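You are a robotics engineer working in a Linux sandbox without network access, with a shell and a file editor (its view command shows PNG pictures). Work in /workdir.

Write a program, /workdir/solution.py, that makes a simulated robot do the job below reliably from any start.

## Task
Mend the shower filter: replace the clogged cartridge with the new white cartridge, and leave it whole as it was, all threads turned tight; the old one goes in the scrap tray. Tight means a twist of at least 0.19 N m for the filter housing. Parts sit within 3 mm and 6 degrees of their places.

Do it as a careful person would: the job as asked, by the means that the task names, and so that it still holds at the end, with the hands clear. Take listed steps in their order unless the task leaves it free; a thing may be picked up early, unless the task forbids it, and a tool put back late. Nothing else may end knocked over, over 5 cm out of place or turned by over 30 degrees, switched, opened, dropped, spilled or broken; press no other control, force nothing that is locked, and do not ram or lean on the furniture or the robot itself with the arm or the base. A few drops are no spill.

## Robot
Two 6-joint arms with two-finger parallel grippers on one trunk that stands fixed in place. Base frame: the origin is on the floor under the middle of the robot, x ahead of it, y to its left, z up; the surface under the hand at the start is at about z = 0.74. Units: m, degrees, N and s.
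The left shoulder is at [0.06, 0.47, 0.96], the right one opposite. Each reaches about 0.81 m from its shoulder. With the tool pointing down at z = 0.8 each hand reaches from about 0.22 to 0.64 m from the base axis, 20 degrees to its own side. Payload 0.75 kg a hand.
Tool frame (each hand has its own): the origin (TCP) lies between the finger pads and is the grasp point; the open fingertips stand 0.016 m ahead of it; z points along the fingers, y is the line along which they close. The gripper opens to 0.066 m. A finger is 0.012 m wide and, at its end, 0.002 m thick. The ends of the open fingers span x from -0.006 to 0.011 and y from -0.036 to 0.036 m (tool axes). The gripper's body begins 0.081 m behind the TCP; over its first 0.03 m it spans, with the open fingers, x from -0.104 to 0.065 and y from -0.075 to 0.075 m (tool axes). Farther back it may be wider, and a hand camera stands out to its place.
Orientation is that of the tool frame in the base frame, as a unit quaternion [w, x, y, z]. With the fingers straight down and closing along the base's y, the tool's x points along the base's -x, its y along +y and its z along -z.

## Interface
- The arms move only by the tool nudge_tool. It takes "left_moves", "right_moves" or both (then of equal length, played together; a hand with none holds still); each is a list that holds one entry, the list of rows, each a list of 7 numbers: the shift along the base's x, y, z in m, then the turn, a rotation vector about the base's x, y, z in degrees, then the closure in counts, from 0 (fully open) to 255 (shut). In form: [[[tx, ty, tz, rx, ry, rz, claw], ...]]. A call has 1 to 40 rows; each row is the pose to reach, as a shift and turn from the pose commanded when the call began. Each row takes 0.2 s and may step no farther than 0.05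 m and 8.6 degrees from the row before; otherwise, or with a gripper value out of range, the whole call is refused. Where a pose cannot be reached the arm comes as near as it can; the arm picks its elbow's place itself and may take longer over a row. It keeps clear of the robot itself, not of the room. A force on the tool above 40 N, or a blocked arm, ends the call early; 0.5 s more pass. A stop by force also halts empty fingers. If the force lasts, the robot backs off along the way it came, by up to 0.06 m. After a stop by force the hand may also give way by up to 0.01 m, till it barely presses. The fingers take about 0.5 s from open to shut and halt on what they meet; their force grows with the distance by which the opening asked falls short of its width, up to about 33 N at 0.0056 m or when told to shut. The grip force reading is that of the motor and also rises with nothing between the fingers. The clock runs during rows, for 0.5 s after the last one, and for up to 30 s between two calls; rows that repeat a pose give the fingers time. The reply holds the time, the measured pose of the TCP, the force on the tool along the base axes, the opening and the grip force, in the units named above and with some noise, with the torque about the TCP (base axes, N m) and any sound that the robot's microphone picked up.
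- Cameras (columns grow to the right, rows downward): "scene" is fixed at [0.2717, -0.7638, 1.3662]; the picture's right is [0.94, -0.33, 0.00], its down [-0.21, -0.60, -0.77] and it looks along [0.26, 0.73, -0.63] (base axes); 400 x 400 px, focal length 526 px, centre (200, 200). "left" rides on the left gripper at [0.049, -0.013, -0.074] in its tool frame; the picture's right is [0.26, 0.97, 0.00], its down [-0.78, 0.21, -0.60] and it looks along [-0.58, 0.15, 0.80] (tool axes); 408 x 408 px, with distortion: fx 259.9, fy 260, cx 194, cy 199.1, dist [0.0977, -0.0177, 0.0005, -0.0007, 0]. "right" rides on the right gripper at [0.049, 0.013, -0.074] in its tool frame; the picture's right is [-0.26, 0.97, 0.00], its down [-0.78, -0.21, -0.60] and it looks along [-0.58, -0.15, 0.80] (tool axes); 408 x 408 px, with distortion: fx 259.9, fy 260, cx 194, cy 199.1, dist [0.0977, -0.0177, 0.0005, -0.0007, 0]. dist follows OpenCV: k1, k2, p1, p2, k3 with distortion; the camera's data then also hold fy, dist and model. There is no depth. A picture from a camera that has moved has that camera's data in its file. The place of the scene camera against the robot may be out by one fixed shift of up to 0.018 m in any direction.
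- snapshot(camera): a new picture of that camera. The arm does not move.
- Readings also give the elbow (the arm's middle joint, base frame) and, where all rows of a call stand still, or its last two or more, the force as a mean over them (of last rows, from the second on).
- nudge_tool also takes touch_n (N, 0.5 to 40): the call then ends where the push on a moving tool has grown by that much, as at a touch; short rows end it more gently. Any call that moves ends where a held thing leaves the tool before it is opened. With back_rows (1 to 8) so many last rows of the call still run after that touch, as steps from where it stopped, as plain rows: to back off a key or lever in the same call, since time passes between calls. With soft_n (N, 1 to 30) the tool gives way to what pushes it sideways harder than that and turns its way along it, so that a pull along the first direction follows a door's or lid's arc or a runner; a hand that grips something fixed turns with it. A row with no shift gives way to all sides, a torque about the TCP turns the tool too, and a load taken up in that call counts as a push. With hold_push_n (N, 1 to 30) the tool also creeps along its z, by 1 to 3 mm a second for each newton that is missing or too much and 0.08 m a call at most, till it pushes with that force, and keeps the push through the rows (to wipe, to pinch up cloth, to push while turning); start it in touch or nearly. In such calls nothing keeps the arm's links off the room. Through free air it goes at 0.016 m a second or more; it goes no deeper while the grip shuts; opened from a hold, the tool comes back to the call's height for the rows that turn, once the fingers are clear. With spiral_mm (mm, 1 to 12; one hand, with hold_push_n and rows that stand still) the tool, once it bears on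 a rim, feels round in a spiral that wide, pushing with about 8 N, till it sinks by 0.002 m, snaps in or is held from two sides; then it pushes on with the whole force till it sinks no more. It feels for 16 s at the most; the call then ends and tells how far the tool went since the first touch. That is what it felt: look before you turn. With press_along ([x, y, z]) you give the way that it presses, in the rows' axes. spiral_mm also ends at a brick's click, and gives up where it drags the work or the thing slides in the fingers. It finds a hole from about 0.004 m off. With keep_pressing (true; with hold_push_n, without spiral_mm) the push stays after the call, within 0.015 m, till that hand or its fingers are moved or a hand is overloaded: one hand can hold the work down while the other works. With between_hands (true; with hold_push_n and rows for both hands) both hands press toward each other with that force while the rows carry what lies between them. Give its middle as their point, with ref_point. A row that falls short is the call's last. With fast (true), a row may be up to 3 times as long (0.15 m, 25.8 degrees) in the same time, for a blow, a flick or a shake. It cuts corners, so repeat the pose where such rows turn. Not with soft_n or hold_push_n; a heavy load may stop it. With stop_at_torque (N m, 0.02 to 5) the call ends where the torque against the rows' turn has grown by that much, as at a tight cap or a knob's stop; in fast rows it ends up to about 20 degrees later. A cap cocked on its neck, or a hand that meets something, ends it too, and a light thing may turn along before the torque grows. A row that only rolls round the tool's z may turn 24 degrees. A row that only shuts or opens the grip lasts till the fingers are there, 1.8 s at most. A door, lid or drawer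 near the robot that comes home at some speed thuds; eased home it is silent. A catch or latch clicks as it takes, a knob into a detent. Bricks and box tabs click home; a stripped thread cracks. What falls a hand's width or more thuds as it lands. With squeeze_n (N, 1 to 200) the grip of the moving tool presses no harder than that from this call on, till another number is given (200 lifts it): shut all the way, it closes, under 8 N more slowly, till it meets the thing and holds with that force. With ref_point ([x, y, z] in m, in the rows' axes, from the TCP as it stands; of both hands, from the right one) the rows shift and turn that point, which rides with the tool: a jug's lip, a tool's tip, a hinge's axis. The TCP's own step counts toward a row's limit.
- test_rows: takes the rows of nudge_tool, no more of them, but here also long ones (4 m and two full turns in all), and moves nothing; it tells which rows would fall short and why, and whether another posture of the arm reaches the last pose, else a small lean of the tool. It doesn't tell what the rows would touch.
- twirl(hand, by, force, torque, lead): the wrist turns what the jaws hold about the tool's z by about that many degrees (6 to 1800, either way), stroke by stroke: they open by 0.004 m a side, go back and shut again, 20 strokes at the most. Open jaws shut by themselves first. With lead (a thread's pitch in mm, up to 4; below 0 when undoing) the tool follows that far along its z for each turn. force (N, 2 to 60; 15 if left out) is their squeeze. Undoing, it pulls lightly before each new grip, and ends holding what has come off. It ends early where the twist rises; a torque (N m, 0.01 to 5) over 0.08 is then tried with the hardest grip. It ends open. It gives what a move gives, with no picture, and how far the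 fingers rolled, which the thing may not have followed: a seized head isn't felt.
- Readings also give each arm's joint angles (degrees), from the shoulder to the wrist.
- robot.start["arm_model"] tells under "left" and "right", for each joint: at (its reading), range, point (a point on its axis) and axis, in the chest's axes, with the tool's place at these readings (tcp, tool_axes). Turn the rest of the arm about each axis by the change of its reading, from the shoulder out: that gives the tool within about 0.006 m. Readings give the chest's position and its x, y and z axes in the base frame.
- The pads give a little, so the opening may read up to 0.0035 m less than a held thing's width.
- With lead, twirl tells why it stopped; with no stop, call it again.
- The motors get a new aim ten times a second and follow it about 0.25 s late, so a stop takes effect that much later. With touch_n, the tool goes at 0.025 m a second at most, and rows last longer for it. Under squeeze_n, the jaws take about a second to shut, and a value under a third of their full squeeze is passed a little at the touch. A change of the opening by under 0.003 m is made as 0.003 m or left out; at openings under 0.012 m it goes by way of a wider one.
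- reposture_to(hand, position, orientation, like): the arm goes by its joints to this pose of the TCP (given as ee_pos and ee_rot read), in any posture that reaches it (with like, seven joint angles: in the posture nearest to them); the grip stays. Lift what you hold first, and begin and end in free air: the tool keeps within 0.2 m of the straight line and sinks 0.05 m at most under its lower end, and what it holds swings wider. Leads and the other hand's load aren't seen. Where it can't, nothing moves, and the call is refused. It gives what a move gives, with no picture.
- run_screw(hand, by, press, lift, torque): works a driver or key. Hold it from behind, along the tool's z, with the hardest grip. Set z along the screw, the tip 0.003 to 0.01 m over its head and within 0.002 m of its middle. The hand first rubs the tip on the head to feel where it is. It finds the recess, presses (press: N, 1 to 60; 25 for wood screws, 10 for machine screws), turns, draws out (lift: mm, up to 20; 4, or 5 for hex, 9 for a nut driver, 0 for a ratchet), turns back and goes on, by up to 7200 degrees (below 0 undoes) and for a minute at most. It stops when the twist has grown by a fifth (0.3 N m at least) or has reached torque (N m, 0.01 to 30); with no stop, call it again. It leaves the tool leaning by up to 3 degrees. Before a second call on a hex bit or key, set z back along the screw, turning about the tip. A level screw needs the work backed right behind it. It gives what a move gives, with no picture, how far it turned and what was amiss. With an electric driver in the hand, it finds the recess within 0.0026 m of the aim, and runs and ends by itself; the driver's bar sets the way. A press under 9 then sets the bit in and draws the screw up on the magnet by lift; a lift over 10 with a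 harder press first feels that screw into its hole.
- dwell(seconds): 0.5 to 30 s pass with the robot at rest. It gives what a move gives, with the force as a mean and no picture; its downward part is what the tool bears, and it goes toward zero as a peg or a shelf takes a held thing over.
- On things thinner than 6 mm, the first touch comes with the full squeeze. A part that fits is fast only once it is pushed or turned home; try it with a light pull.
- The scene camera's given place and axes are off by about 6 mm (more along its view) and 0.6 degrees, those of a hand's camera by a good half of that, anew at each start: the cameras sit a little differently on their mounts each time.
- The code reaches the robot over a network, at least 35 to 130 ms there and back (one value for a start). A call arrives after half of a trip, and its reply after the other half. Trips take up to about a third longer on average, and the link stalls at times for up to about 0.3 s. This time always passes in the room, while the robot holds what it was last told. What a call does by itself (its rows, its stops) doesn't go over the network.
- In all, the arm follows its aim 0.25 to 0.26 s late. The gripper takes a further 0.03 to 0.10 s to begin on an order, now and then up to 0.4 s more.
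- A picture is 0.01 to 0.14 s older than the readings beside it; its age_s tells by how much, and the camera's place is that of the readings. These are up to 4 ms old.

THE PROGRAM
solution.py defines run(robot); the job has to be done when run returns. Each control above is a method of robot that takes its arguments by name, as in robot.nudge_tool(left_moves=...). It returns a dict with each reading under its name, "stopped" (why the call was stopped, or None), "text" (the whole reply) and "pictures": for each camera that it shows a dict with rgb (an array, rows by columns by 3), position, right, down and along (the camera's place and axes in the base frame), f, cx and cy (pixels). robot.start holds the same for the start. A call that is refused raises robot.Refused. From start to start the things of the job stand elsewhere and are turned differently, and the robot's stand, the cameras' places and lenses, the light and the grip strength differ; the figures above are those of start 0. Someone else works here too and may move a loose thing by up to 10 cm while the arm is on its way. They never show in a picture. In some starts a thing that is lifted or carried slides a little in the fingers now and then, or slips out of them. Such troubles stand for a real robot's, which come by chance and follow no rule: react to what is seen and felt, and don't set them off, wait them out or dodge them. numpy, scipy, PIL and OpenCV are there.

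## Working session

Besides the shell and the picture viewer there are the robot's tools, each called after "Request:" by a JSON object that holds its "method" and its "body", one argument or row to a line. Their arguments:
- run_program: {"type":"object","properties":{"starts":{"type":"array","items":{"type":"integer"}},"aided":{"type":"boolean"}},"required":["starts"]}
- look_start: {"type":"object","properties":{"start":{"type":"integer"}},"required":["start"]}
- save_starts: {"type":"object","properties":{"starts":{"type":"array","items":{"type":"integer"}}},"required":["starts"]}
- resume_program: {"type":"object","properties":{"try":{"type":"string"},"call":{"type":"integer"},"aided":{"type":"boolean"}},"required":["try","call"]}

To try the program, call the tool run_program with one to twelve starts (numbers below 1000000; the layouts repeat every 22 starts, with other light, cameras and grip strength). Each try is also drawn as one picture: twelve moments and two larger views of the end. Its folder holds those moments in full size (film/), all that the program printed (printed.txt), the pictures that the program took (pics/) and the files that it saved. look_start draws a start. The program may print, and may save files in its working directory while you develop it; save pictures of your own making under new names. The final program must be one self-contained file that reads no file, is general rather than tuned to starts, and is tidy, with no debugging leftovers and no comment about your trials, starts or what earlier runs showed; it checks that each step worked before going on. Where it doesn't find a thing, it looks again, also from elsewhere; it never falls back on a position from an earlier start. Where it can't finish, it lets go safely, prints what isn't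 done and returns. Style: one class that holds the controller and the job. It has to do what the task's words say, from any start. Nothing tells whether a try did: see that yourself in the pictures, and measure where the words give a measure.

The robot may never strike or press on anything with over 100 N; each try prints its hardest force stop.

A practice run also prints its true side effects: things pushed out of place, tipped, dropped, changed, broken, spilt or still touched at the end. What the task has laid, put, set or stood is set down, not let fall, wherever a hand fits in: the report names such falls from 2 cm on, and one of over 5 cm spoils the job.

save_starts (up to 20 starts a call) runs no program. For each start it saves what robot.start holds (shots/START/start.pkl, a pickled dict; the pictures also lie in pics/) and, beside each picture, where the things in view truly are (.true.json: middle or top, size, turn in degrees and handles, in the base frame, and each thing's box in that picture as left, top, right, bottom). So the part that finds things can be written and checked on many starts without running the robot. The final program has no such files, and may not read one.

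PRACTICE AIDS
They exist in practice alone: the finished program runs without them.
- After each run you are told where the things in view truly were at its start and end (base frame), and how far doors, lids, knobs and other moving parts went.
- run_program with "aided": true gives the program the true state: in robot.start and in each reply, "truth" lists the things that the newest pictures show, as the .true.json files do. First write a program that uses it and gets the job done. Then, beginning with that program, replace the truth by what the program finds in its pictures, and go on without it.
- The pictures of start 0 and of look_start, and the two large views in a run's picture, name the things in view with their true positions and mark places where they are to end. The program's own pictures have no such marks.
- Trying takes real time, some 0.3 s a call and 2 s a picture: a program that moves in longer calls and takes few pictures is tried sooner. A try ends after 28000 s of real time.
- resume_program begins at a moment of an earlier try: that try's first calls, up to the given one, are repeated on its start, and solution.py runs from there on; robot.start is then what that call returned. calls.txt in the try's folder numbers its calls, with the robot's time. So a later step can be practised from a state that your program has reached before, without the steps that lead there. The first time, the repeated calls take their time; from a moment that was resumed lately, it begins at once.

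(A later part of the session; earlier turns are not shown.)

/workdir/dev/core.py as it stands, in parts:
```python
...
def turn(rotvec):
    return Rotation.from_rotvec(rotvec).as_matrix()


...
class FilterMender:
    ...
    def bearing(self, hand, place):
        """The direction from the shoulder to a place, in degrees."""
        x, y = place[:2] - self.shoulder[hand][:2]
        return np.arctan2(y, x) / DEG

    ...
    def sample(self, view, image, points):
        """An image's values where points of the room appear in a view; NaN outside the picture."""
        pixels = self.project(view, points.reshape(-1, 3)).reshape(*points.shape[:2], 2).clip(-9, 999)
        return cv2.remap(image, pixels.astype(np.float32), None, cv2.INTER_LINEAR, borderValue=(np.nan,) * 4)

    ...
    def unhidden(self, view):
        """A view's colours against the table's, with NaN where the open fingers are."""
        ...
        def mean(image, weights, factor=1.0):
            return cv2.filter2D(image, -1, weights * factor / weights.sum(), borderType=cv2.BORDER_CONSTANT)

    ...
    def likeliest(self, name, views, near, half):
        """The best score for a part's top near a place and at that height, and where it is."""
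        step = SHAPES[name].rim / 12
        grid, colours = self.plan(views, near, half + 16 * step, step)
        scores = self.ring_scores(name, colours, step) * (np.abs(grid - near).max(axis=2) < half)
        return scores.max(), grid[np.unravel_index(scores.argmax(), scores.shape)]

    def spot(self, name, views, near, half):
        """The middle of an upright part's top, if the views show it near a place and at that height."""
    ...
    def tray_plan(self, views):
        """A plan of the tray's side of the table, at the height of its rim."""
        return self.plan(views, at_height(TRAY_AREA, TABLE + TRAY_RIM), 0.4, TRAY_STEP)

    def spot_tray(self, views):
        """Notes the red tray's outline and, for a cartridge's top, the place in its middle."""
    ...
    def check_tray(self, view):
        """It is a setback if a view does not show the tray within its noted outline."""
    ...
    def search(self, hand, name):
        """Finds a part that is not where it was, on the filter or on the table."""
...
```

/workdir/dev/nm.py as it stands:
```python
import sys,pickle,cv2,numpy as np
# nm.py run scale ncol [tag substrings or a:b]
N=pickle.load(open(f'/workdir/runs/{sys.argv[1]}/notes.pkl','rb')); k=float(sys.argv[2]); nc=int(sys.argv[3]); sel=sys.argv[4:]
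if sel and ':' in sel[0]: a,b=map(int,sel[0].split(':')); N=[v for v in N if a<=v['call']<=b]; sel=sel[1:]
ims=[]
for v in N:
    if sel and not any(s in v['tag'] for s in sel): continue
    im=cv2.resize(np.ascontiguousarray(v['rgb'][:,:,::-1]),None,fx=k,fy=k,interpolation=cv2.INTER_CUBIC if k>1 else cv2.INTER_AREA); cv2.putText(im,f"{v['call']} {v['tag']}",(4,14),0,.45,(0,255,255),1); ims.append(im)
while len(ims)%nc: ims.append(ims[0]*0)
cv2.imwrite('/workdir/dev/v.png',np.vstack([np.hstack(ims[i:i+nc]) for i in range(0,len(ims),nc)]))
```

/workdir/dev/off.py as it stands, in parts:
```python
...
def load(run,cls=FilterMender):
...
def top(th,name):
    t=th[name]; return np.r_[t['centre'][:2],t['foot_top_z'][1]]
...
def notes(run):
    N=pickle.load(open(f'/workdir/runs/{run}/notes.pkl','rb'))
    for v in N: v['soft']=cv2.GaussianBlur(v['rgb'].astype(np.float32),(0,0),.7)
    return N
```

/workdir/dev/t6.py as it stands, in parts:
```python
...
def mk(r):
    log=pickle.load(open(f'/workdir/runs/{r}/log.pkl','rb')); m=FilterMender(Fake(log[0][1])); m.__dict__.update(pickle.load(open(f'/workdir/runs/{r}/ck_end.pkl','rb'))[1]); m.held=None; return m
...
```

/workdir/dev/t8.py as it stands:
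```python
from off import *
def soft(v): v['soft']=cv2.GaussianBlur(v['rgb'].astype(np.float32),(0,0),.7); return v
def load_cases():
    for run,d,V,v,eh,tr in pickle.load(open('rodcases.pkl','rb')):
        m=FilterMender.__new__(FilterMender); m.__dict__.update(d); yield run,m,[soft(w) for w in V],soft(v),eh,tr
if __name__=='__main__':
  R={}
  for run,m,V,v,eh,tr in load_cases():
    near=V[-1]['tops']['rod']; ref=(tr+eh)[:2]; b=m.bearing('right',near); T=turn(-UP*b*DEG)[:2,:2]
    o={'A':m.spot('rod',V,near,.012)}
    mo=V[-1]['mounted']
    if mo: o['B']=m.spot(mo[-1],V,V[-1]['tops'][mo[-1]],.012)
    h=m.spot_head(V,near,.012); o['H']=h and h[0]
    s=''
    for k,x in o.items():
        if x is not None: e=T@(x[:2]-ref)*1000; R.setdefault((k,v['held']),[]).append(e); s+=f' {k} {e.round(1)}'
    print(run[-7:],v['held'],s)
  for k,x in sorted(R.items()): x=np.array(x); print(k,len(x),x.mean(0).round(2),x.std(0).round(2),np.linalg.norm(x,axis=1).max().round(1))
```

View /workdir/runs/021_start36/film.png

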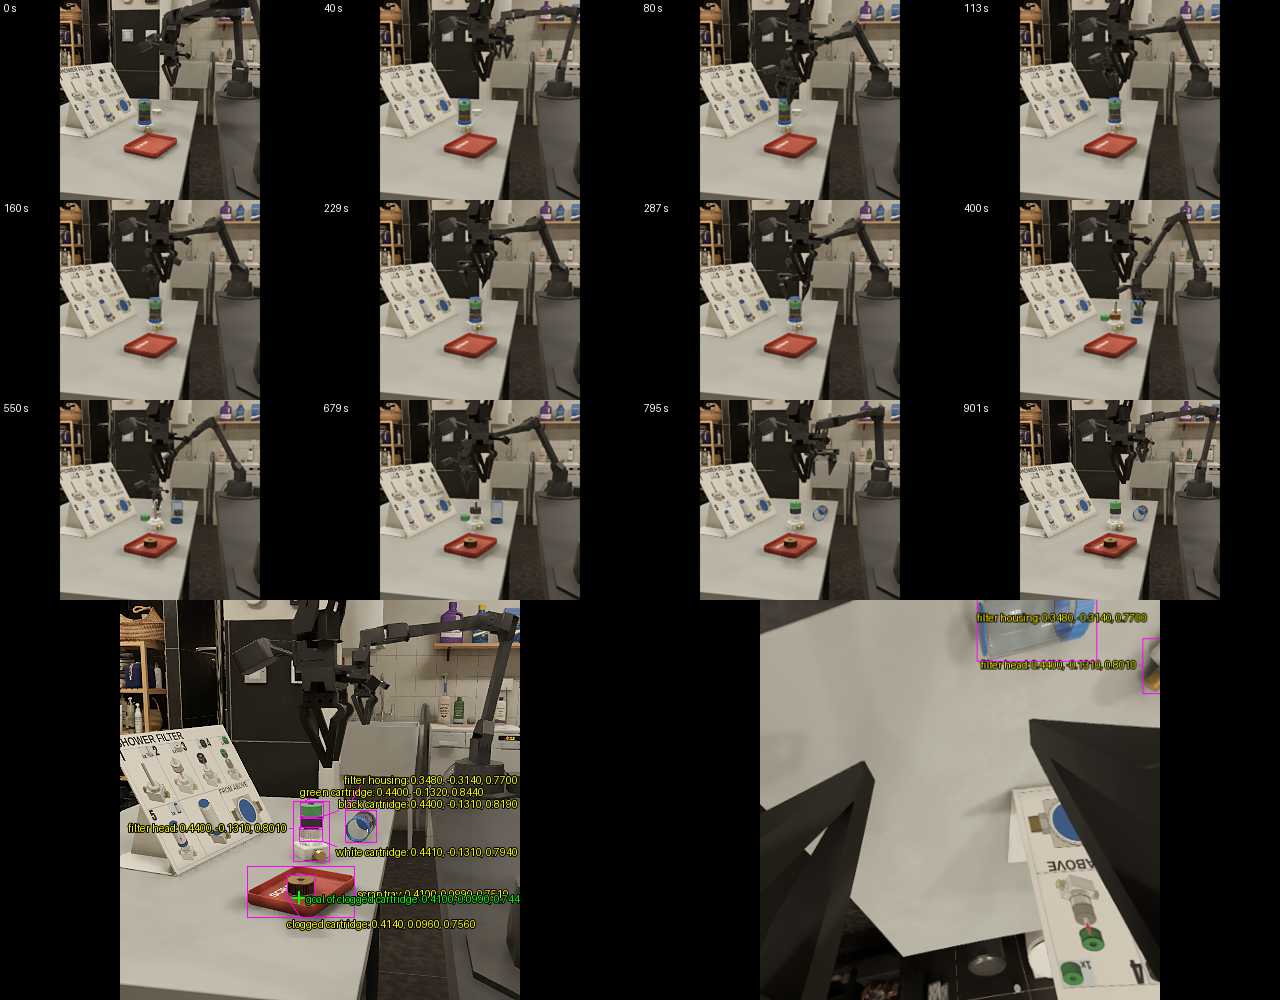

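```bash
cd /workdir/dev && awk '$1>=716 && $1<=846' ../runs/021_start27/dbg.txt | grep -E " tw |screw" | cut -c1-170; for r in ../runs/021_*; do echo $r $(grep -A40 -E "screw" $r/dbg.txt | grep -E "^[0-9]+ +=  ?-?[0-9]\.[0-9]+ tcp" | sed -E 's/.*= (-?[0-9.]+) tcp.*err \[([^]]*)\] F \[[^,]*,[^,]*, ([^]]*)\] w [0-9.]+ ([0-9.]+).*/\1 \2 F\3 g\4 |/'); done
```

```text
716  screw -1 35.000
720     tw 0.11 Tz 0.15 yaw 126 Fz 17.7 push 25 [-0.8 -1.  -6.7] head [ 501 -289  801] y-85 t0 | housing [ 501 -289  826] y43 t0
721     tw 0.05 Tz 0.07 yaw 91 Fz 17.8 push 26 [-2.  -1.6 -7.8] head [ 501 -289  801] y-85 t0 | housing [ 501 -289  826] y7 t0
722     tw 0.02 Tz 0.04 yaw 56 Fz 17.6 push 27 [-3.4 -1.6 -9.2] head [ 501 -289  801] y-85 t0 | housing [ 501 -289  826] y-29 t0
723     tw 0.08 Tz 0.14 yaw 21 Fz 16.9 push 28 [ -4.7  -0.4 -10. ] head [ 501 -289  801] y-85 t0 | housing [ 501 -289  825] y-63 t0
724     tw 0.11 Tz 0.1 yaw -14 Fz 17.4 push 29 [ -5.    1.  -10.3] head [ 501 -289  801] y-85 t0 | housing [ 501 -289  825] y-98 t0
725     tw 0.03 Tz 0.07 yaw -49 Fz 16.0 push 29 [ -4.7   2.3 -10.6] head [ 501 -289  801] y-86 t0 | housing [ 501 -289  825] y-134 t0
726     tw 0.09 Tz 0.1 yaw -84 Fz 17.2 push 31 [ -3.7   2.5 -10.9] head [ 501 -290  802] y-86 t0 | housing [ 500 -290  825] y-168 t0
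727     tw 0.10 Tz 0.1 yaw -119 Fz 18.3 push 32 [ -2.7   1.8 -11.2] head [ 500 -290  802] y-86 t0 | housing [ 500 -290  825] y156 t0
754  screw -1 35.000
758     tw 0.03 Tz 0.04 yaw 126 Fz 19.2 push 23 [-0.8 -0.9 -3.5] head [ 500 -290  801] y-86 t0 | housing [ 500 -290  825] y124 t0
759     tw 0.04 Tz 0.04 yaw 91 Fz 20.7 push 24 [-2.  -1.2 -4.2] head [ 500 -290  801] y-86 t0 | housing [ 500 -290  824] y89 t0
760     tw 0.07 Tz 0.08 yaw 56 Fz 20.7 push 23 [-3.  -0.8 -4.1] head [ 500 -290  801] y-86 t0 | housing [ 500 -290  824] y55 t0
761     tw 0.10 Tz 0.14 yaw 21 Fz 19.0 push 23 [-3.8  0.1 -4.6] head [ 500 -290  801] y-86 t0 | housing [ 500 -290  824] y20 t0
762     tw 0.12 Tz 0.16 yaw -14 Fz 18.2 push 24 [-3.9  1.  -5. ] head [ 500 -290  801] y-87 t0 | housing [ 500 -290  824] y-15 t0
763     tw 0.12 Tz 0.13 yaw -49 Fz 17.5 push 24 [-3.6  1.7 -5.3] head [ 500 -290  801] y-87 t0 | housing [ 500 -290  824] y-50 t0
764     tw 0.07 Tz 0.06 yaw -84 Fz 20.0 push 25 [-2.5  2.2 -5.8] head [ 500 -291  801] y-87 t0 | housing [ 500 -291  823] y-85 t0
765     tw 0.09 Tz 0.09 yaw -119 Fz 17.9 push 25 [-2.1  1.7 -5.9] head [ 499 -291  802] y-87 t0 | housing [ 499 -291  823] y-120 t0
794  screw -1 35.000
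799     tw 0.05 Tz 0.09 yaw 126 Fz 16.5 push 25 [ 0.1 -3.6 -7.1] head [ 499 -291  801] y-87 t0 | housing [ 499 -291  823] y-153 t0
800     tw 0.01 Tz 0.03 yaw 91 Fz 16.2 push 26 [ -2.5  -5.8 -10.8] head [ 499 -291  801] y-87 t0 | housing [ 499 -291  823] y172 t0
801     tw 0.14 Tz 0.15 yaw 56 Fz 16.2 push 27 [ -6.6  -5.1 -13.9] head [ 499 -291  801] y-87 t0 | housing [ 499 -291  823] y139 t0
802     tw 0.06 Tz 0.04 yaw 52 Fz 14.3 push 29 [ -7.5  -5.5 -15.8] head [ 499 -291  801] y-87 t0 | housing [ 499 -291  823] y134 t0
803     tw 0.09 Tz 0.1 yaw 17 Fz 16.6 push 31 [-10.6  -2.  -17.9] head [ 499 -291  801] y-87 t0 | housing [ 499 -291  822] y99 t0
804     tw 0.13 Tz 0.14 yaw -18 Fz 14.1 push 32 [-11.3   3.2 -19.2] head [ 499 -291  801] y-87 t0 | housing [ 499 -291  822] y64 t0
805     tw 0.16 Tz 0.12 yaw -53 Fz 9.9 push 32 [ -9.5   6.3 -19.3] head [ 498 -292  801] y-89 t0 | housing [ 498 -292  822] y29 t0
806     tw 0.19 Tz 0.12 yaw -57 Fz 11.5 push 32 [ -9.3   6.2 -19.4] head [ 498 -293  801] y-89 t0 | housing [ 498 -293  822] y25 t0
807     tw 0.13 Tz 0.09 yaw -61 Fz 9.6 push 32 [ -9.1   6.2 -19.4] head [ 497 -293  801] y-90 t0 | housing [ 497 -293  822] y21 t0
808     tw 0.19 Tz 0.18 yaw -96 Fz 10.4 push 32 [ -7.5   4.2 -19.9] head [ 494 -297  802] y-93 t0 | housing [ 494 -297  822] y-14 t0
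809     tw 0.18 Tz 0.15 yaw -100 Fz 10.5 push 32 [ -7.2   3.7 -19.9] head [ 493 -297  802] y-94 t0 | housing [ 493 -297  822] y-18 t0
810     tw 0.13 Tz 0.09 yaw -104 Fz 10.3 push 32 [ -7.1   3.3 -19.9] head [ 493 -297  802] y-94 t0 | housing [ 493 -297  822] y-22 t0
811     tw 0.15 Tz 0.13 yaw -119 Fz 10.4 push 32 [ -6.2   1.3 -19.7] head [ 492 -298  802] y-95 t1 | housing [ 491 -298  822] y-38 t1
841  screw -1 35.000
844     tw 0.06 Tz 0.09 yaw 126 Fz 21.2 push 22 [-0.8 -1.6 -1. ] head [ 492 -299  801] y-95 t0 | housing [ 492 -299  821] y-72 t0
845     tw 0.43 Tz 0.41 yaw 91 Fz 18.3 push 22 [-2.4 -2.1 -1.9] head [ 492 -299  801] y-95 t0 | housing [ 492 -299  821] y-105 t0
../runs/021_start23 0.075 -0.2 1. -0.1 F23.1 g32.6 | 0.045 -0.2 0.9 0.6 F16.5 g32.6 | 0.073 -0.3 0.4 0.7 F22.0 g33.2 | 0.164 -1.8 -0.3 -0.3 F17.5 g33.6 | 0.051 -0.7 -2. -2.6 F17.8 g33.1 | 0.112 -0.2 -1.4 -2.2 F18.5 g33.1 | 0.044 -1.3 -0.4 -2.4 F18.6 g33.1 | 0.489 -0.6 -1.4 -1.1 F19.9 g33.0 |
../runs/021_start26 0.072 -4.9 1.3 -3.2 F22.2 g23.6 | 0.093 -1.4 0.9 -2. F19.5 g26.2 | 0.046 -1. 0.8 -0.4 F22.6 g24.8 | 0.230 -0.7 0.2 -3.9 F19.6 g24.3 | 0.053 -0.5 -1.2 -4.2 F18.8 g26.1 | 0.047 0.4 -1.9 -2.6 F22.1 g25.5 | 0.109 -1.5 -1.6 -5.3 F19.1 g25.8 | 0.422 0.3 1.2 -1.5 F23.0 g25.5 |
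../runs/021_start27 0.069 -1.7 -3.1 -8.3 F19.8 g23.5 | 0.104 0.4 -3.1 -7.1 F15.4 g24.0 | 0.070 -1.3 -4.1 -8.6 F16.0 g24.2 | 0.135 -0.1 -2.8 -2.7 F18.0 g25.1 | 0.102 -2.7 1.8 -11.2 F18.3 g24.5 | 0.093 -2.1 1.7 -5.9 F17.9 g24.8 | 0.154 -6.2 1.3 -19.7 F10.4 g24.4 | 0.428 -2.4 -2.1 -1.9 F18.3 g25.5 |
../runs/021_start28 0.125 0.7 -1.5 -0.4 F17.9 g32.3 | 0.043 0.5 -1.6 -0. F17.5 g33.2 | 0.104 1. -1.8 -0.2 F19.9 g32.8 | 0.162 -0.2 -2.3 -4.3 F19.1 g31.7 | 0.139 -2. 0.1 -2.6 F19.7 g32.6 | 0.087 -0.6 0.7 -3. F18.8 g32.8 | 0.087 -1.2 0.1 -2.9 F20.3 g33.3 | 0.519 -2.9 -2.3 -5.6 F19.4 g30.9 |
../runs/021_start29 0.096 -2.9 2.8 0.2 F20.7 g33.0 | 0.127 -0.4 -0.1 0.5 F22.0 g33.1 | 0.095 -0.5 -0.2 0.6 F21.1 g32.4 | 0.160 -0.9 0. -0.6 F20.2 g32.2 | 0.057 -0.6 -1.2 -2.7 F18.4 g32.8 | 0.003 -0.8 -0.3 -2.8 F18.9 g32.9 | 0.081 -0.3 -1.6 -3.1 F19.1 g33.1 | 0.444 0.1 0.4 -1. F19.6 g32.4 |
../runs/021_start30 0.132 0.8 -1.7 -1.2 F17.9 g30.9 | 0.141 0.2 -1.8 -0.6 F19.8 g31.4 | 0.092 -0.5 -1.2 -0.8 F17.2 g30.9 | 0.161 -0.5 -1.3 -1.3 F19.3 g32.6 | 0.058 -2.6 -0.4 -3.2 F20.0 g31.7 | 0.103 -1.2 0.2 -3. F16.9 g31.9 | 0.100 -1.2 0.6 -3. F17.9 g32.0 | 0.476 -0.1 -0.2 -0.9 F20.5 g31.8 |
../runs/021_start32 0.081 -0.7 1. 0.6 F19.6 g32.4 | 0.065 -0.5 -0.3 0. F20.6 g33.2 | 0.108 -2.5 0.6 0.7 F23.8 g33.0 | 0.171 -1.1 -0.2 -0.8 F20.9 g32.8 | 0.062 -0.5 -1.4 -3.2 F20.6 g32.6 | 0.123 -0.7 0.5 -2.8 F17.2 g32.2 | 0.092 -1.5 -0.5 -2.9 F18.2 g33.0 | 0.429 -0.5 -0.4 -1. F19.8 g33.1 |
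../runs/021_start35 0.100 -0.6 -0.2 0.1 F21.8 g26.4 | 0.085 -1.3 -0.2 -1.9 F18.8 g27.0 | 0.090 -1.1 -1. -1.6 F20.5 g26.0 | 0.163 -2. -1.4 -4.5 F21.1 g25.5 | 0.072 -2.3 0.2 -5. F17.2 g26.1 | 0.120 -1.3 0.7 -2.9 F19.6 g26.9 | 0.039 -3.1 1.7 -9.3 F16.2 g25.5 | 0.545 -2.1 -0.5 -3.5 F19.3 g26.1 |
../runs/021_start36 0.107 0.4 -1.5 -0.3 F20.9 g25.3 | 0.176 0.6 -1.4 -4.5 F19.4 g24.5 | 0.072 0.7 -1.1 -2.5 F20.1 g25.7 | 0.159 -0.5 -1.5 -0.7 F17.5 g25.5 |
../runs/021_start37 0.059 -0.4 -1.1 -0.7 F20.4 g33.1 | 0.051 0.4 -0.8 -0.2 F20.8 g33.3 | 0.102 0.8 -1. -0.6 F19.9 g32.6 | 0.122 0.5 -0.9 -3.2 F20.0 g32.0 | 0.093 -0.8 0.1 -3.2 F17.8 g32.8 | 0.088 -0.4 0.1 -3.3 F17.0 g33.0 | 0.106 -1.6 -1.9 -3. F17.9 g33.3 | 0.477 -1.1 -1.1 -3.3 F19.0 g32.1 |
../runs/021_start38 0.069 0.2 -1.5 0.7 F18.3 g32.6 | 0.089 -0.1 -1. 1.1 F20.5 g33.2 | 0.078 0.7 -1. 0.5 F17.5 g33.4 | 0.161 0.2 -1.3 -0.4 F20.0 g33.3 |
../runs/021_start39 0.072 -1.1 0.2 0.7 F20.4 g28.2 | 0.077 -1.5 -0.5 -2.1 F21.3 g27.4 | 0.065 -0.9 0. -0.4 F20.9 g27.0 | 0.172 -1.5 -0.2 -2.8 F22.3 g26.6 | 0.087 -1.7 -0.6 -6.8 F17.6 g25.7 | 0.079 -1.4 0.9 -4.3 F18.6 g27.6 | 0.112 -0.3 0.6 -4. F19.6 g28.0 | 0.471 0.7 0. -0.8 F19.1 g27.6 |
```

```bash
cd /workdir/dev && cat > t9.py <<'E'
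from t6 import *
for r in sorted(glob.glob('/workdir/runs/021_*')):
    run=r[14:]; m=mk(run); N=[v for v in notes(run) if v['tag'].startswith('gauge')]; A=[];B=[]
    for k in range(0,len(N),3):
        V=N[k:k+3]
        if 'housing' not in V[0]['mounted']: continue
        t=top(V[-1]['truth'],'filter housing'); near=V[-1]['tops']['housing']
        a=m.spot('housing',V,near,.035); s=[m.spot('housing',[v],near,.035) for v in V]
        if any(x is None for x in s): print('none'); continue
        A.append(a-t); B.append(np.mean(s,0)-t)
    A=np.array(A)*1000;B=np.array(B)*1000; print(run,len(A),'joint',A.std(0).round(2),np.ptp(A[:,2]).round(1),'single',B.std(0).round(2),np.ptp(B[:,2]).round(1),(B-A).mean(0).round(1),(np.array(s)-np.mean(s,0)).ravel().round(4)*1000)
E
python t9.py; python - <<'E'
from t8 import *
R={}
for run,m,V,v,eh,tr in load_cases():
    near=V[-1]['tops']['rod']; ref=(tr+eh)[:2]; b=m.bearing('right',near); T=turn(-UP*b*DEG)[:2,:2]
    def ms(n,p):
        s=[m.spot(n,[w],p,.012) for w in V]; s=[x for x in s if x is not None]; R.setdefault(('n',n),[]).append([len(s),0]); return np.mean(s,0) if s else None
    o={'A':ms('rod',near)}
    mo=V[-1]['mounted']
    if mo: o['B']=ms(mo[-1],V[-1]['tops'][mo[-1]])
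    for k,x in o.items():
        if x is not None: e=T@(x[:2]-ref)*1000; R.setdefault((k,v['held']),[]).append(e)
for k,x in sorted(R.items()): x=np.array(x); print(k,len(x),x.mean(0).round(2),x.std(0).round(2),np.linalg.norm(x,axis=1).max().round(1))
E
```

```text
021_start23 9 joint [0.21 0.24 0.46] 1.6 single [0.22 0.19 0.74] 2.6 [-0.   0.  -0.7] [-0.1 -0.2  0.3  0.3 -0.1 -0.5 -0.2  0.3  0.2]
021_start26 9 joint [0.35 0.41 0.32] 0.9 single [0.35 0.37 0.75] 2.3 [-0.2  0.2 -0.4] [ 0.2 -0.3  0.2 -0.1  0.5 -0.3 -0.  -0.2  0.1]
021_start27 9 joint [0.57 0.73 1.52] 3.7 single [0.32 0.29 0.76] 2.4 [-0.2 -0.7  1.6] [ 0.8  1.5 -0.2 -2.2 -0.9  0.3  1.4 -0.6 -0.1]
021_start28 9 joint [0.21 0.2  0.43] 1.4 single [0.21 0.19 0.48] 1.5 [ 0.  -0.1  0.9] [ 0.   0.4 -0.2 -0.4 -0.4  0.2  0.4 -0.1 -0. ]
021_start29 9 joint [0.25 0.26 0.35] 1.1 single [0.27 0.25 0.5 ] 1.6 [-0.2  0.  -0.2] [ 0.4 -0.2 -0.1 -0.3  0.1  0.8 -0.1  0.1 -0.7]
021_start30 9 joint [0.29 0.18 0.48] 1.5 single [0.27 0.19 1.23] 3.7 [0.1 0.1 0.7] [ 0.2  0.3  0.6 -0.4 -0.1  0.   0.2 -0.3 -0.6]
021_start32 9 joint [0.36 0.28 0.48] 1.7 single [0.32 0.29 0.56] 1.8 [-0.3  0.2 -0.7] [ 0.4 -0.1  0.2 -0.3  0.8 -0.4 -0.1 -0.7  0.2]
021_start35 10 joint [0.4  0.26 0.7 ] 2.2 single [0.29 0.24 1.12] 3.6 [-0.4 -0.3  0.8] [ 1.   0.1 -0.3 -1.3  0.8  0.3  0.4 -0.9 -0.1]
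021_start36 4 joint [0.27 0.34 0.29] 0.7 single [0.21 0.28 0.25] 0.6 [0.3 0.  1.5] [ 0.8 -0.7  0.2 -0.9 -0.1 -0.7  0.1  0.8  0.5]
021_start37 9 joint [0.28 0.37 0.35] 1.2 single [0.27 0.33 0.67] 2.0 [-0.  -0.2  0.6] [-0.4  0.4 -0.9  0.  -0.6  1.2  0.4  0.2 -0.3]
021_start38 4 joint [0.18 0.3  0.22] 0.5 single [0.23 0.29 0.32] 0.8 [ 0.2 -0.1 -0.2] [ 0.3  0.2 -0.2 -0.1 -0.5 -0.3 -0.2  0.3  0.5]
021_start39 9 joint [0.3  0.28 0.33] 1.1 single [0.31 0.28 0.9 ] 2.7 [-0.1 -0.2 -0.2] [ 0.3 -0.  -0.6 -0.3  1.1 -0.9  0.1 -1.   1.6]
('A', 'black') 16 [-0.34 -0.04] [0.73 0.57] 1.7
('A', 'green') 17 [ 0.45 -0.36] [0.91 0.56] 2.6
('A', 'housing') 17 [ 0.8  -0.34] [1.02 0.77] 2.9
('A', 'white') 24 [ 0.49 -0.3 ] [0.56 0.49] 1.9
('B', 'black') 16 [-0.67 -0.09] [0.93 0.74] 2.1
('B', 'green') 17 [-0.03 -0.22] [0.96 0.62] 1.9
('B', 'housing') 17 [ 0.5  -0.38] [1.04 0.9 ] 2.8
('n', 'black') 17 [3. 0.] [0. 0.] 3.0
('n', 'green') 17 [3. 0.] [0. 0.] 3.0
('n', 'rod') 74 [3. 0.] [0. 0.] 3.0
('n', 'white') 16 [3. 0.] [0. 0.] 3.0
```

```bash
cd /workdir/dev && cat > t10.py <<'E'
from t6 import *
ims=[]
m=mk('021_start32'); N=notes('021_start32')
for v in N:
    if v['call'] in(304,308): ims.append(v['rgb'][:,:,::-1]); print(m.likeliest('black',[v],v['tops']['black'],.03)[0], np.nanmean(m.sample(v,m.unhidden(v),np.array([v['tops']['black']+[.015*np.cos(a),.015*np.sin(a),0] for a in range(12)])[None])[0],0))
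for run in ('021_start32','021_start38'):
    m=mk(run); N=notes(run); m.tray=None; m.spot_tray([v for v in N if v['hand']=='left'][:8]); tray=m.tray
    v=[v for v in N if v['tag'].startswith('scrap')][0]
    try: m.check_tray(v)
    except InterruptedError: pass
    print(run,m.score,tray,v['truth']['scrap tray']['centre'],m.tray_depths.max())
    g,c=m.tray_plan([v]); im=np.uint8(np.nan_to_num(c[:,:,::-1]*170).clip(0,255)); im[np.abs(m.tray_depths)<.004]=(0,255,0)
    g,c=m.tray_plan([v for v in N if v['hand']=='left'][:8]); im2=np.uint8(np.nan_to_num(c[:,:,::-1]*170).clip(0,255)); im2[np.abs(m.tray_depths)<.004]=(0,255,0)
    ims+=[v['rgb'][:,:,::-1],cv2.resize(im,(408,408)),cv2.resize(im2,(408,408))]
cv2.imwrite('v.png',np.vstack([np.hstack(ims[i:i+4]) for i in range(0,len(ims),4)]))
E
python t10.py
```

```text
0.5039293 [0.7154 0.7011 0.6999]
0.33278048 [0.576  0.5593 0.5459]
021_start32 (np.int64(652), np.int64(98)) [0.3805 0.0896 0.7667] [0.374, 0.09, 0.751] 0.06841052550594828
021_start38 (np.int64(655), np.int64(128)) [0.5413 0.1261 0.7712] [0.534, 0.123, 0.751] 0.07022819946431776
```

View /workdir/dev/v.png

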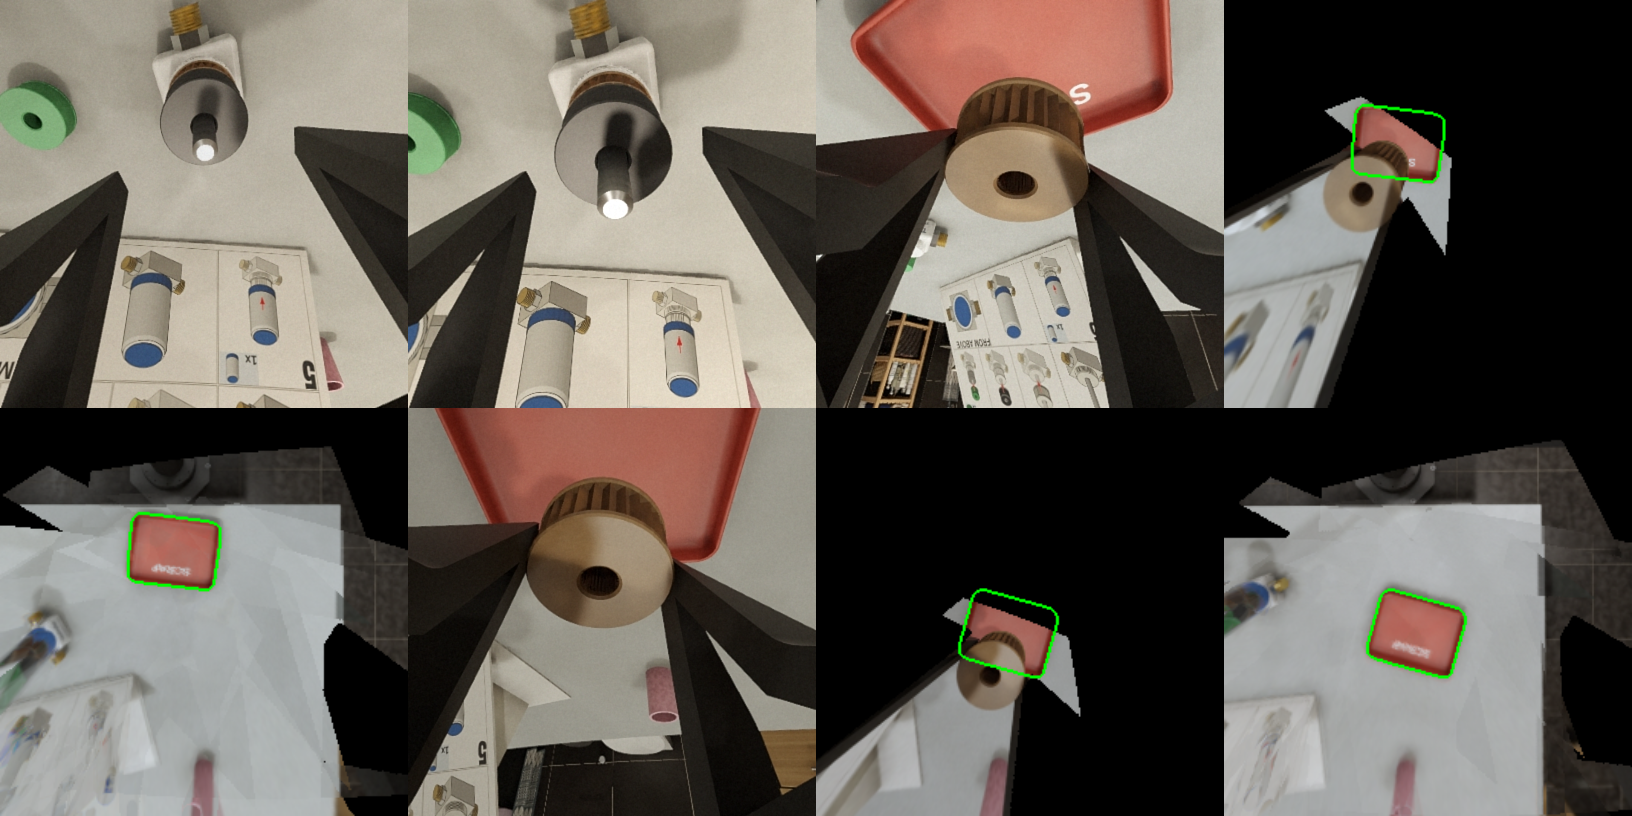

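```bash
cd /workdir/dev && python - <<'E'
import pickle,glob,re,numpy as np
seen={}
for r in sorted(glob.glob('/workdir/runs/012_*')+glob.glob('/workdir/runs/02[01]_*')+glob.glob('/workdir/runs/01[01]_*')):
    try: log=pickle.load(open(r+'/log.pkl','rb'))
    except Exception: continue
    s=int(r.split('start')[1])
    for n,x in log:
        for t in x.get('truth',[]):
            if 'centre' in t and t['centre'][2]>.735 and not re.search('cartridge|filter|scrap|leaflet',t['name']) and t['centre'][0]<1.1 and abs(t['centre'][1])<.8: seen.setdefault((s%22,t['name']),(t['centre'],t.get('size')))
for k,v in sorted(seen.items()): print(k,v)
S={}
for f in glob.glob('/workdir/runs/02[01]_*/dbg.txt'):
    for l in open(f):
        g=re.search(r'spot (\w+) (\d+) (\[.*?\]|None) \[([\d. ]+)\] ?(err \[(.*)\])?',l)
        if g and g[6]:
            e=np.array(g[6].split(),float)
            if np.abs(e).max()<25: S.setdefault((g[1],min(int(g[2]),4)),[]).append(np.array(g[4].split(),float))
for k,x in sorted(S.items()): x=np.array(x); q=x[:,0]*(.5+x[:,1]); print(k,len(x),np.percentile(x,[0,5,50],axis=0).T.round(2).tolist(),np.sort(q)[:3].round(2))
E
```

```text
(0, 'foam hair roller') ([0.82, 0.2, 0.771], [0.037, 0.041, 0.062])
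(1, 'foam hair roller') ([0.97, 0.25, 0.771], [0.037, 0.041, 0.062])
(2, 'foam hair roller') ([0.77, 0.2, 0.771], [0.037, 0.041, 0.062])
(3, 'foam hair roller') ([0.77, 0.25, 0.771], [0.037, 0.041, 0.062])
(4, 'foam hair roller') ([0.82, 0.2, 0.771], [0.037, 0.041, 0.062])
(5, 'foam hair roller') ([0.72, 0.15, 0.771], [0.037, 0.041, 0.062])
(6, 'foam hair roller') ([0.77, 0.25, 0.771], [0.037, 0.041, 0.062])
(7, 'foam hair roller') ([0.77, 0.15, 0.771], [0.037, 0.041, 0.062])
(8, 'foam hair roller') ([0.72, 0.15, 0.771], [0.037, 0.041, 0.062])
(9, 'foam hair roller') ([0.77, 0.2, 0.771], [0.037, 0.041, 0.062])
(10, 'foam hair roller') ([0.82, 0.15, 0.771], [0.037, 0.041, 0.062])
(11, 'foam hair roller') ([0.82, 0.25, 0.771], [0.037, 0.041, 0.062])
(12, 'foam hair roller') ([0.82, 0.2, 0.771], [0.037, 0.041, 0.062])
(13, 'foam hair roller') ([0.77, 0.1, 0.771], [0.037, 0.041, 0.062])
(14, 'foam hair roller') ([0.82, 0.15, 0.771], [0.037, 0.041, 0.062])
(15, 'foam hair roller') ([0.82, 0.2, 0.771], [0.037, 0.041, 0.062])
(16, 'foam hair roller') ([0.82, 0.1, 0.771], [0.037, 0.041, 0.062])
(17, 'foam hair roller') ([0.77, 0.1, 0.771], [0.037, 0.041, 0.062])
('black', 1) 162 [[0.38, 0.43, 0.6], [0.54, 0.64, 0.83]] [0.45 0.46 0.47]
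('black', 4) 3 [[0.64, 0.64, 0.65], [0.88, 0.88, 0.89]] [0.89 0.9  1.08]
('clogged', 1) 201 [[0.48, 0.5, 0.71], [0.44, 0.56, 0.81]] [0.49 0.5  0.52]
('clogged', 4) 11 [[0.61, 0.61, 0.63], [0.65, 0.7, 0.82]] [0.79 0.81 0.82]
('green', 1) 164 [[0.57, 0.63, 0.72], [0.56, 0.69, 0.89]] [0.65 0.7  0.73]
('housing', 1) 451 [[0.46, 0.67, 0.82], [0.43, 0.58, 0.79]] [0.44 0.51 0.52]
('housing', 3) 172 [[0.76, 0.77, 0.82], [0.29, 0.42, 0.65]] [0.63 0.64 0.65]
('housing', 4) 26 [[0.76, 0.78, 0.86], [0.24, 0.31, 0.51]] [0.6  0.67 0.7 ]
('rod', 3) 81 [[0.42, 0.45, 0.54], [0.48, 0.5, 0.62]] [0.43 0.45 0.48]
('white', 1) 93 [[0.47, 0.5, 0.79], [0.54, 0.67, 0.94]] [0.55 0.56 0.6 ]
('white', 4) 26 [[0.84, 0.9, 0.94], [0.39, 0.42, 0.56]] [0.82 0.84 0.86]
```

```bash
cd /workdir/dev && python - <<'E'
import glob,re
for f in sorted(glob.glob('/workdir/runs/02[01]_*/dbg.txt')):
    tot=0;last=None;on=False;seq=[]
    for l in open(f):
        if 'screw -1' in l: on=True; last=None
        if 'screw 1' in l: on=False
        g=re.search(r'tw (\S+) Tz (\S+) yaw (\S+)',l)
        if g and on:
            y=float(g[3]); tot+=(last-y) if last is not None else st; last=y; seq.append((int(tot),float(g[1]),float(g[2])))
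        g=re.search(r'screw -1 (\S+)',l)
        if g: st=float(g[1])
    if seq: print(f[14:25],seq[-7:])
E
python nm.py 021_start36 .8 4 586:644
```

```text
020_start24 [(888, 0.07, 0.07), (900, 0.19, 0.21), (904, 0.23, 0.22), (908, 0.29, 0.29), (912, 0.33, 0.3), (916, 0.4, 0.39), (920, 0.43, 0.41)]
020_start27 [(896, 0.3, 0.29), (900, 0.26, 0.24), (904, 0.32, 0.3), (908, 0.31, 0.28), (912, 0.35, 0.32), (916, 0.37, 0.37), (920, 0.44, 0.46)]
020_start31 [(876, 0.06, 0.02), (888, 0.23, 0.19), (892, 0.31, 0.24), (896, 0.3, 0.26), (900, 0.41, 0.35), (904, 0.38, 0.32), (908, 0.58, 0.49)]
020_start33 [(881, 0.22, 0.07), (885, 0.27, 0.08), (889, 0.32, 0.17), (893, 0.37, 0.21), (897, 0.4, 0.25), (901, 0.41, 0.27), (905, 0.54, 0.38)]
020_start34 [(912, 0.28, 0.25), (916, 0.06, 0.02), (928, 0.38, 0.33), (932, 0.33, 0.27), (936, 0.2, 0.1), (940, 0.07, 0.06), (952, 0.46, 0.42)]
021_start23 [(899, 0.17, 0.16), (903, 0.23, 0.21), (907, 0.28, 0.27), (911, 0.34, 0.29), (915, 0.4, 0.38), (919, 0.4, 0.35), (923, 0.49, 0.47)]
021_start26 [(888, 0.13, 0.08), (900, 0.22, 0.16), (904, 0.27, 0.24), (908, 0.31, 0.26), (912, 0.37, 0.31), (916, 0.4, 0.35), (920, 0.42, 0.34)]
021_start27 [(782, 0.13, 0.09), (817, 0.19, 0.18), (821, 0.18, 0.15), (825, 0.13, 0.09), (840, 0.15, 0.13), (875, 0.06, 0.09), (910, 0.43, 0.41)]
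021_start28 [(909, 0.22, 0.2), (913, 0.28, 0.27), (917, 0.35, 0.33), (921, 0.4, 0.34), (925, 0.42, 0.38), (929, 0.42, 0.39), (933, 0.52, 0.49)]
021_start29 [(852, 0.11, 0.08), (864, 0.13, 0.09), (876, 0.12, 0.07), (888, 0.27, 0.22), (892, 0.35, 0.24), (896, 0.38, 0.29), (900, 0.44, 0.34)]
021_start30 [(840, 0.1, 0.05), (852, 0.14, 0.04), (864, 0.14, 0.04), (876, 0.11, 0.07), (888, 0.32, 0.24), (892, 0.41, 0.32), (896, 0.48, 0.37)]
021_start32 [(852, 0.13, 0.1), (864, 0.08, 0.02), (876, 0.11, 0.08), (888, 0.27, 0.24), (892, 0.34, 0.28), (896, 0.36, 0.29), (900, 0.43, 0.34)]
021_start35 [(900, 0.21, 0.18), (904, 0.22, 0.2), (908, 0.27, 0.25), (912, 0.34, 0.33), (916, 0.4, 0.38), (920, 0.41, 0.41), (924, 0.55, 0.51)]
021_start37 [(864, 0.1, 0.06), (876, 0.13, 0.13), (888, 0.29, 0.23), (892, 0.3, 0.24), (896, 0.36, 0.33), (900, 0.4, 0.36), (904, 0.48, 0.42)]
021_start39 [(864, 0.11, 0.09), (876, 0.07, 0.06), (888, 0.09, 0.09), (900, 0.25, 0.23), (904, 0.3, 0.28), (908, 0.38, 0.38), (912, 0.47, 0.47)]
```

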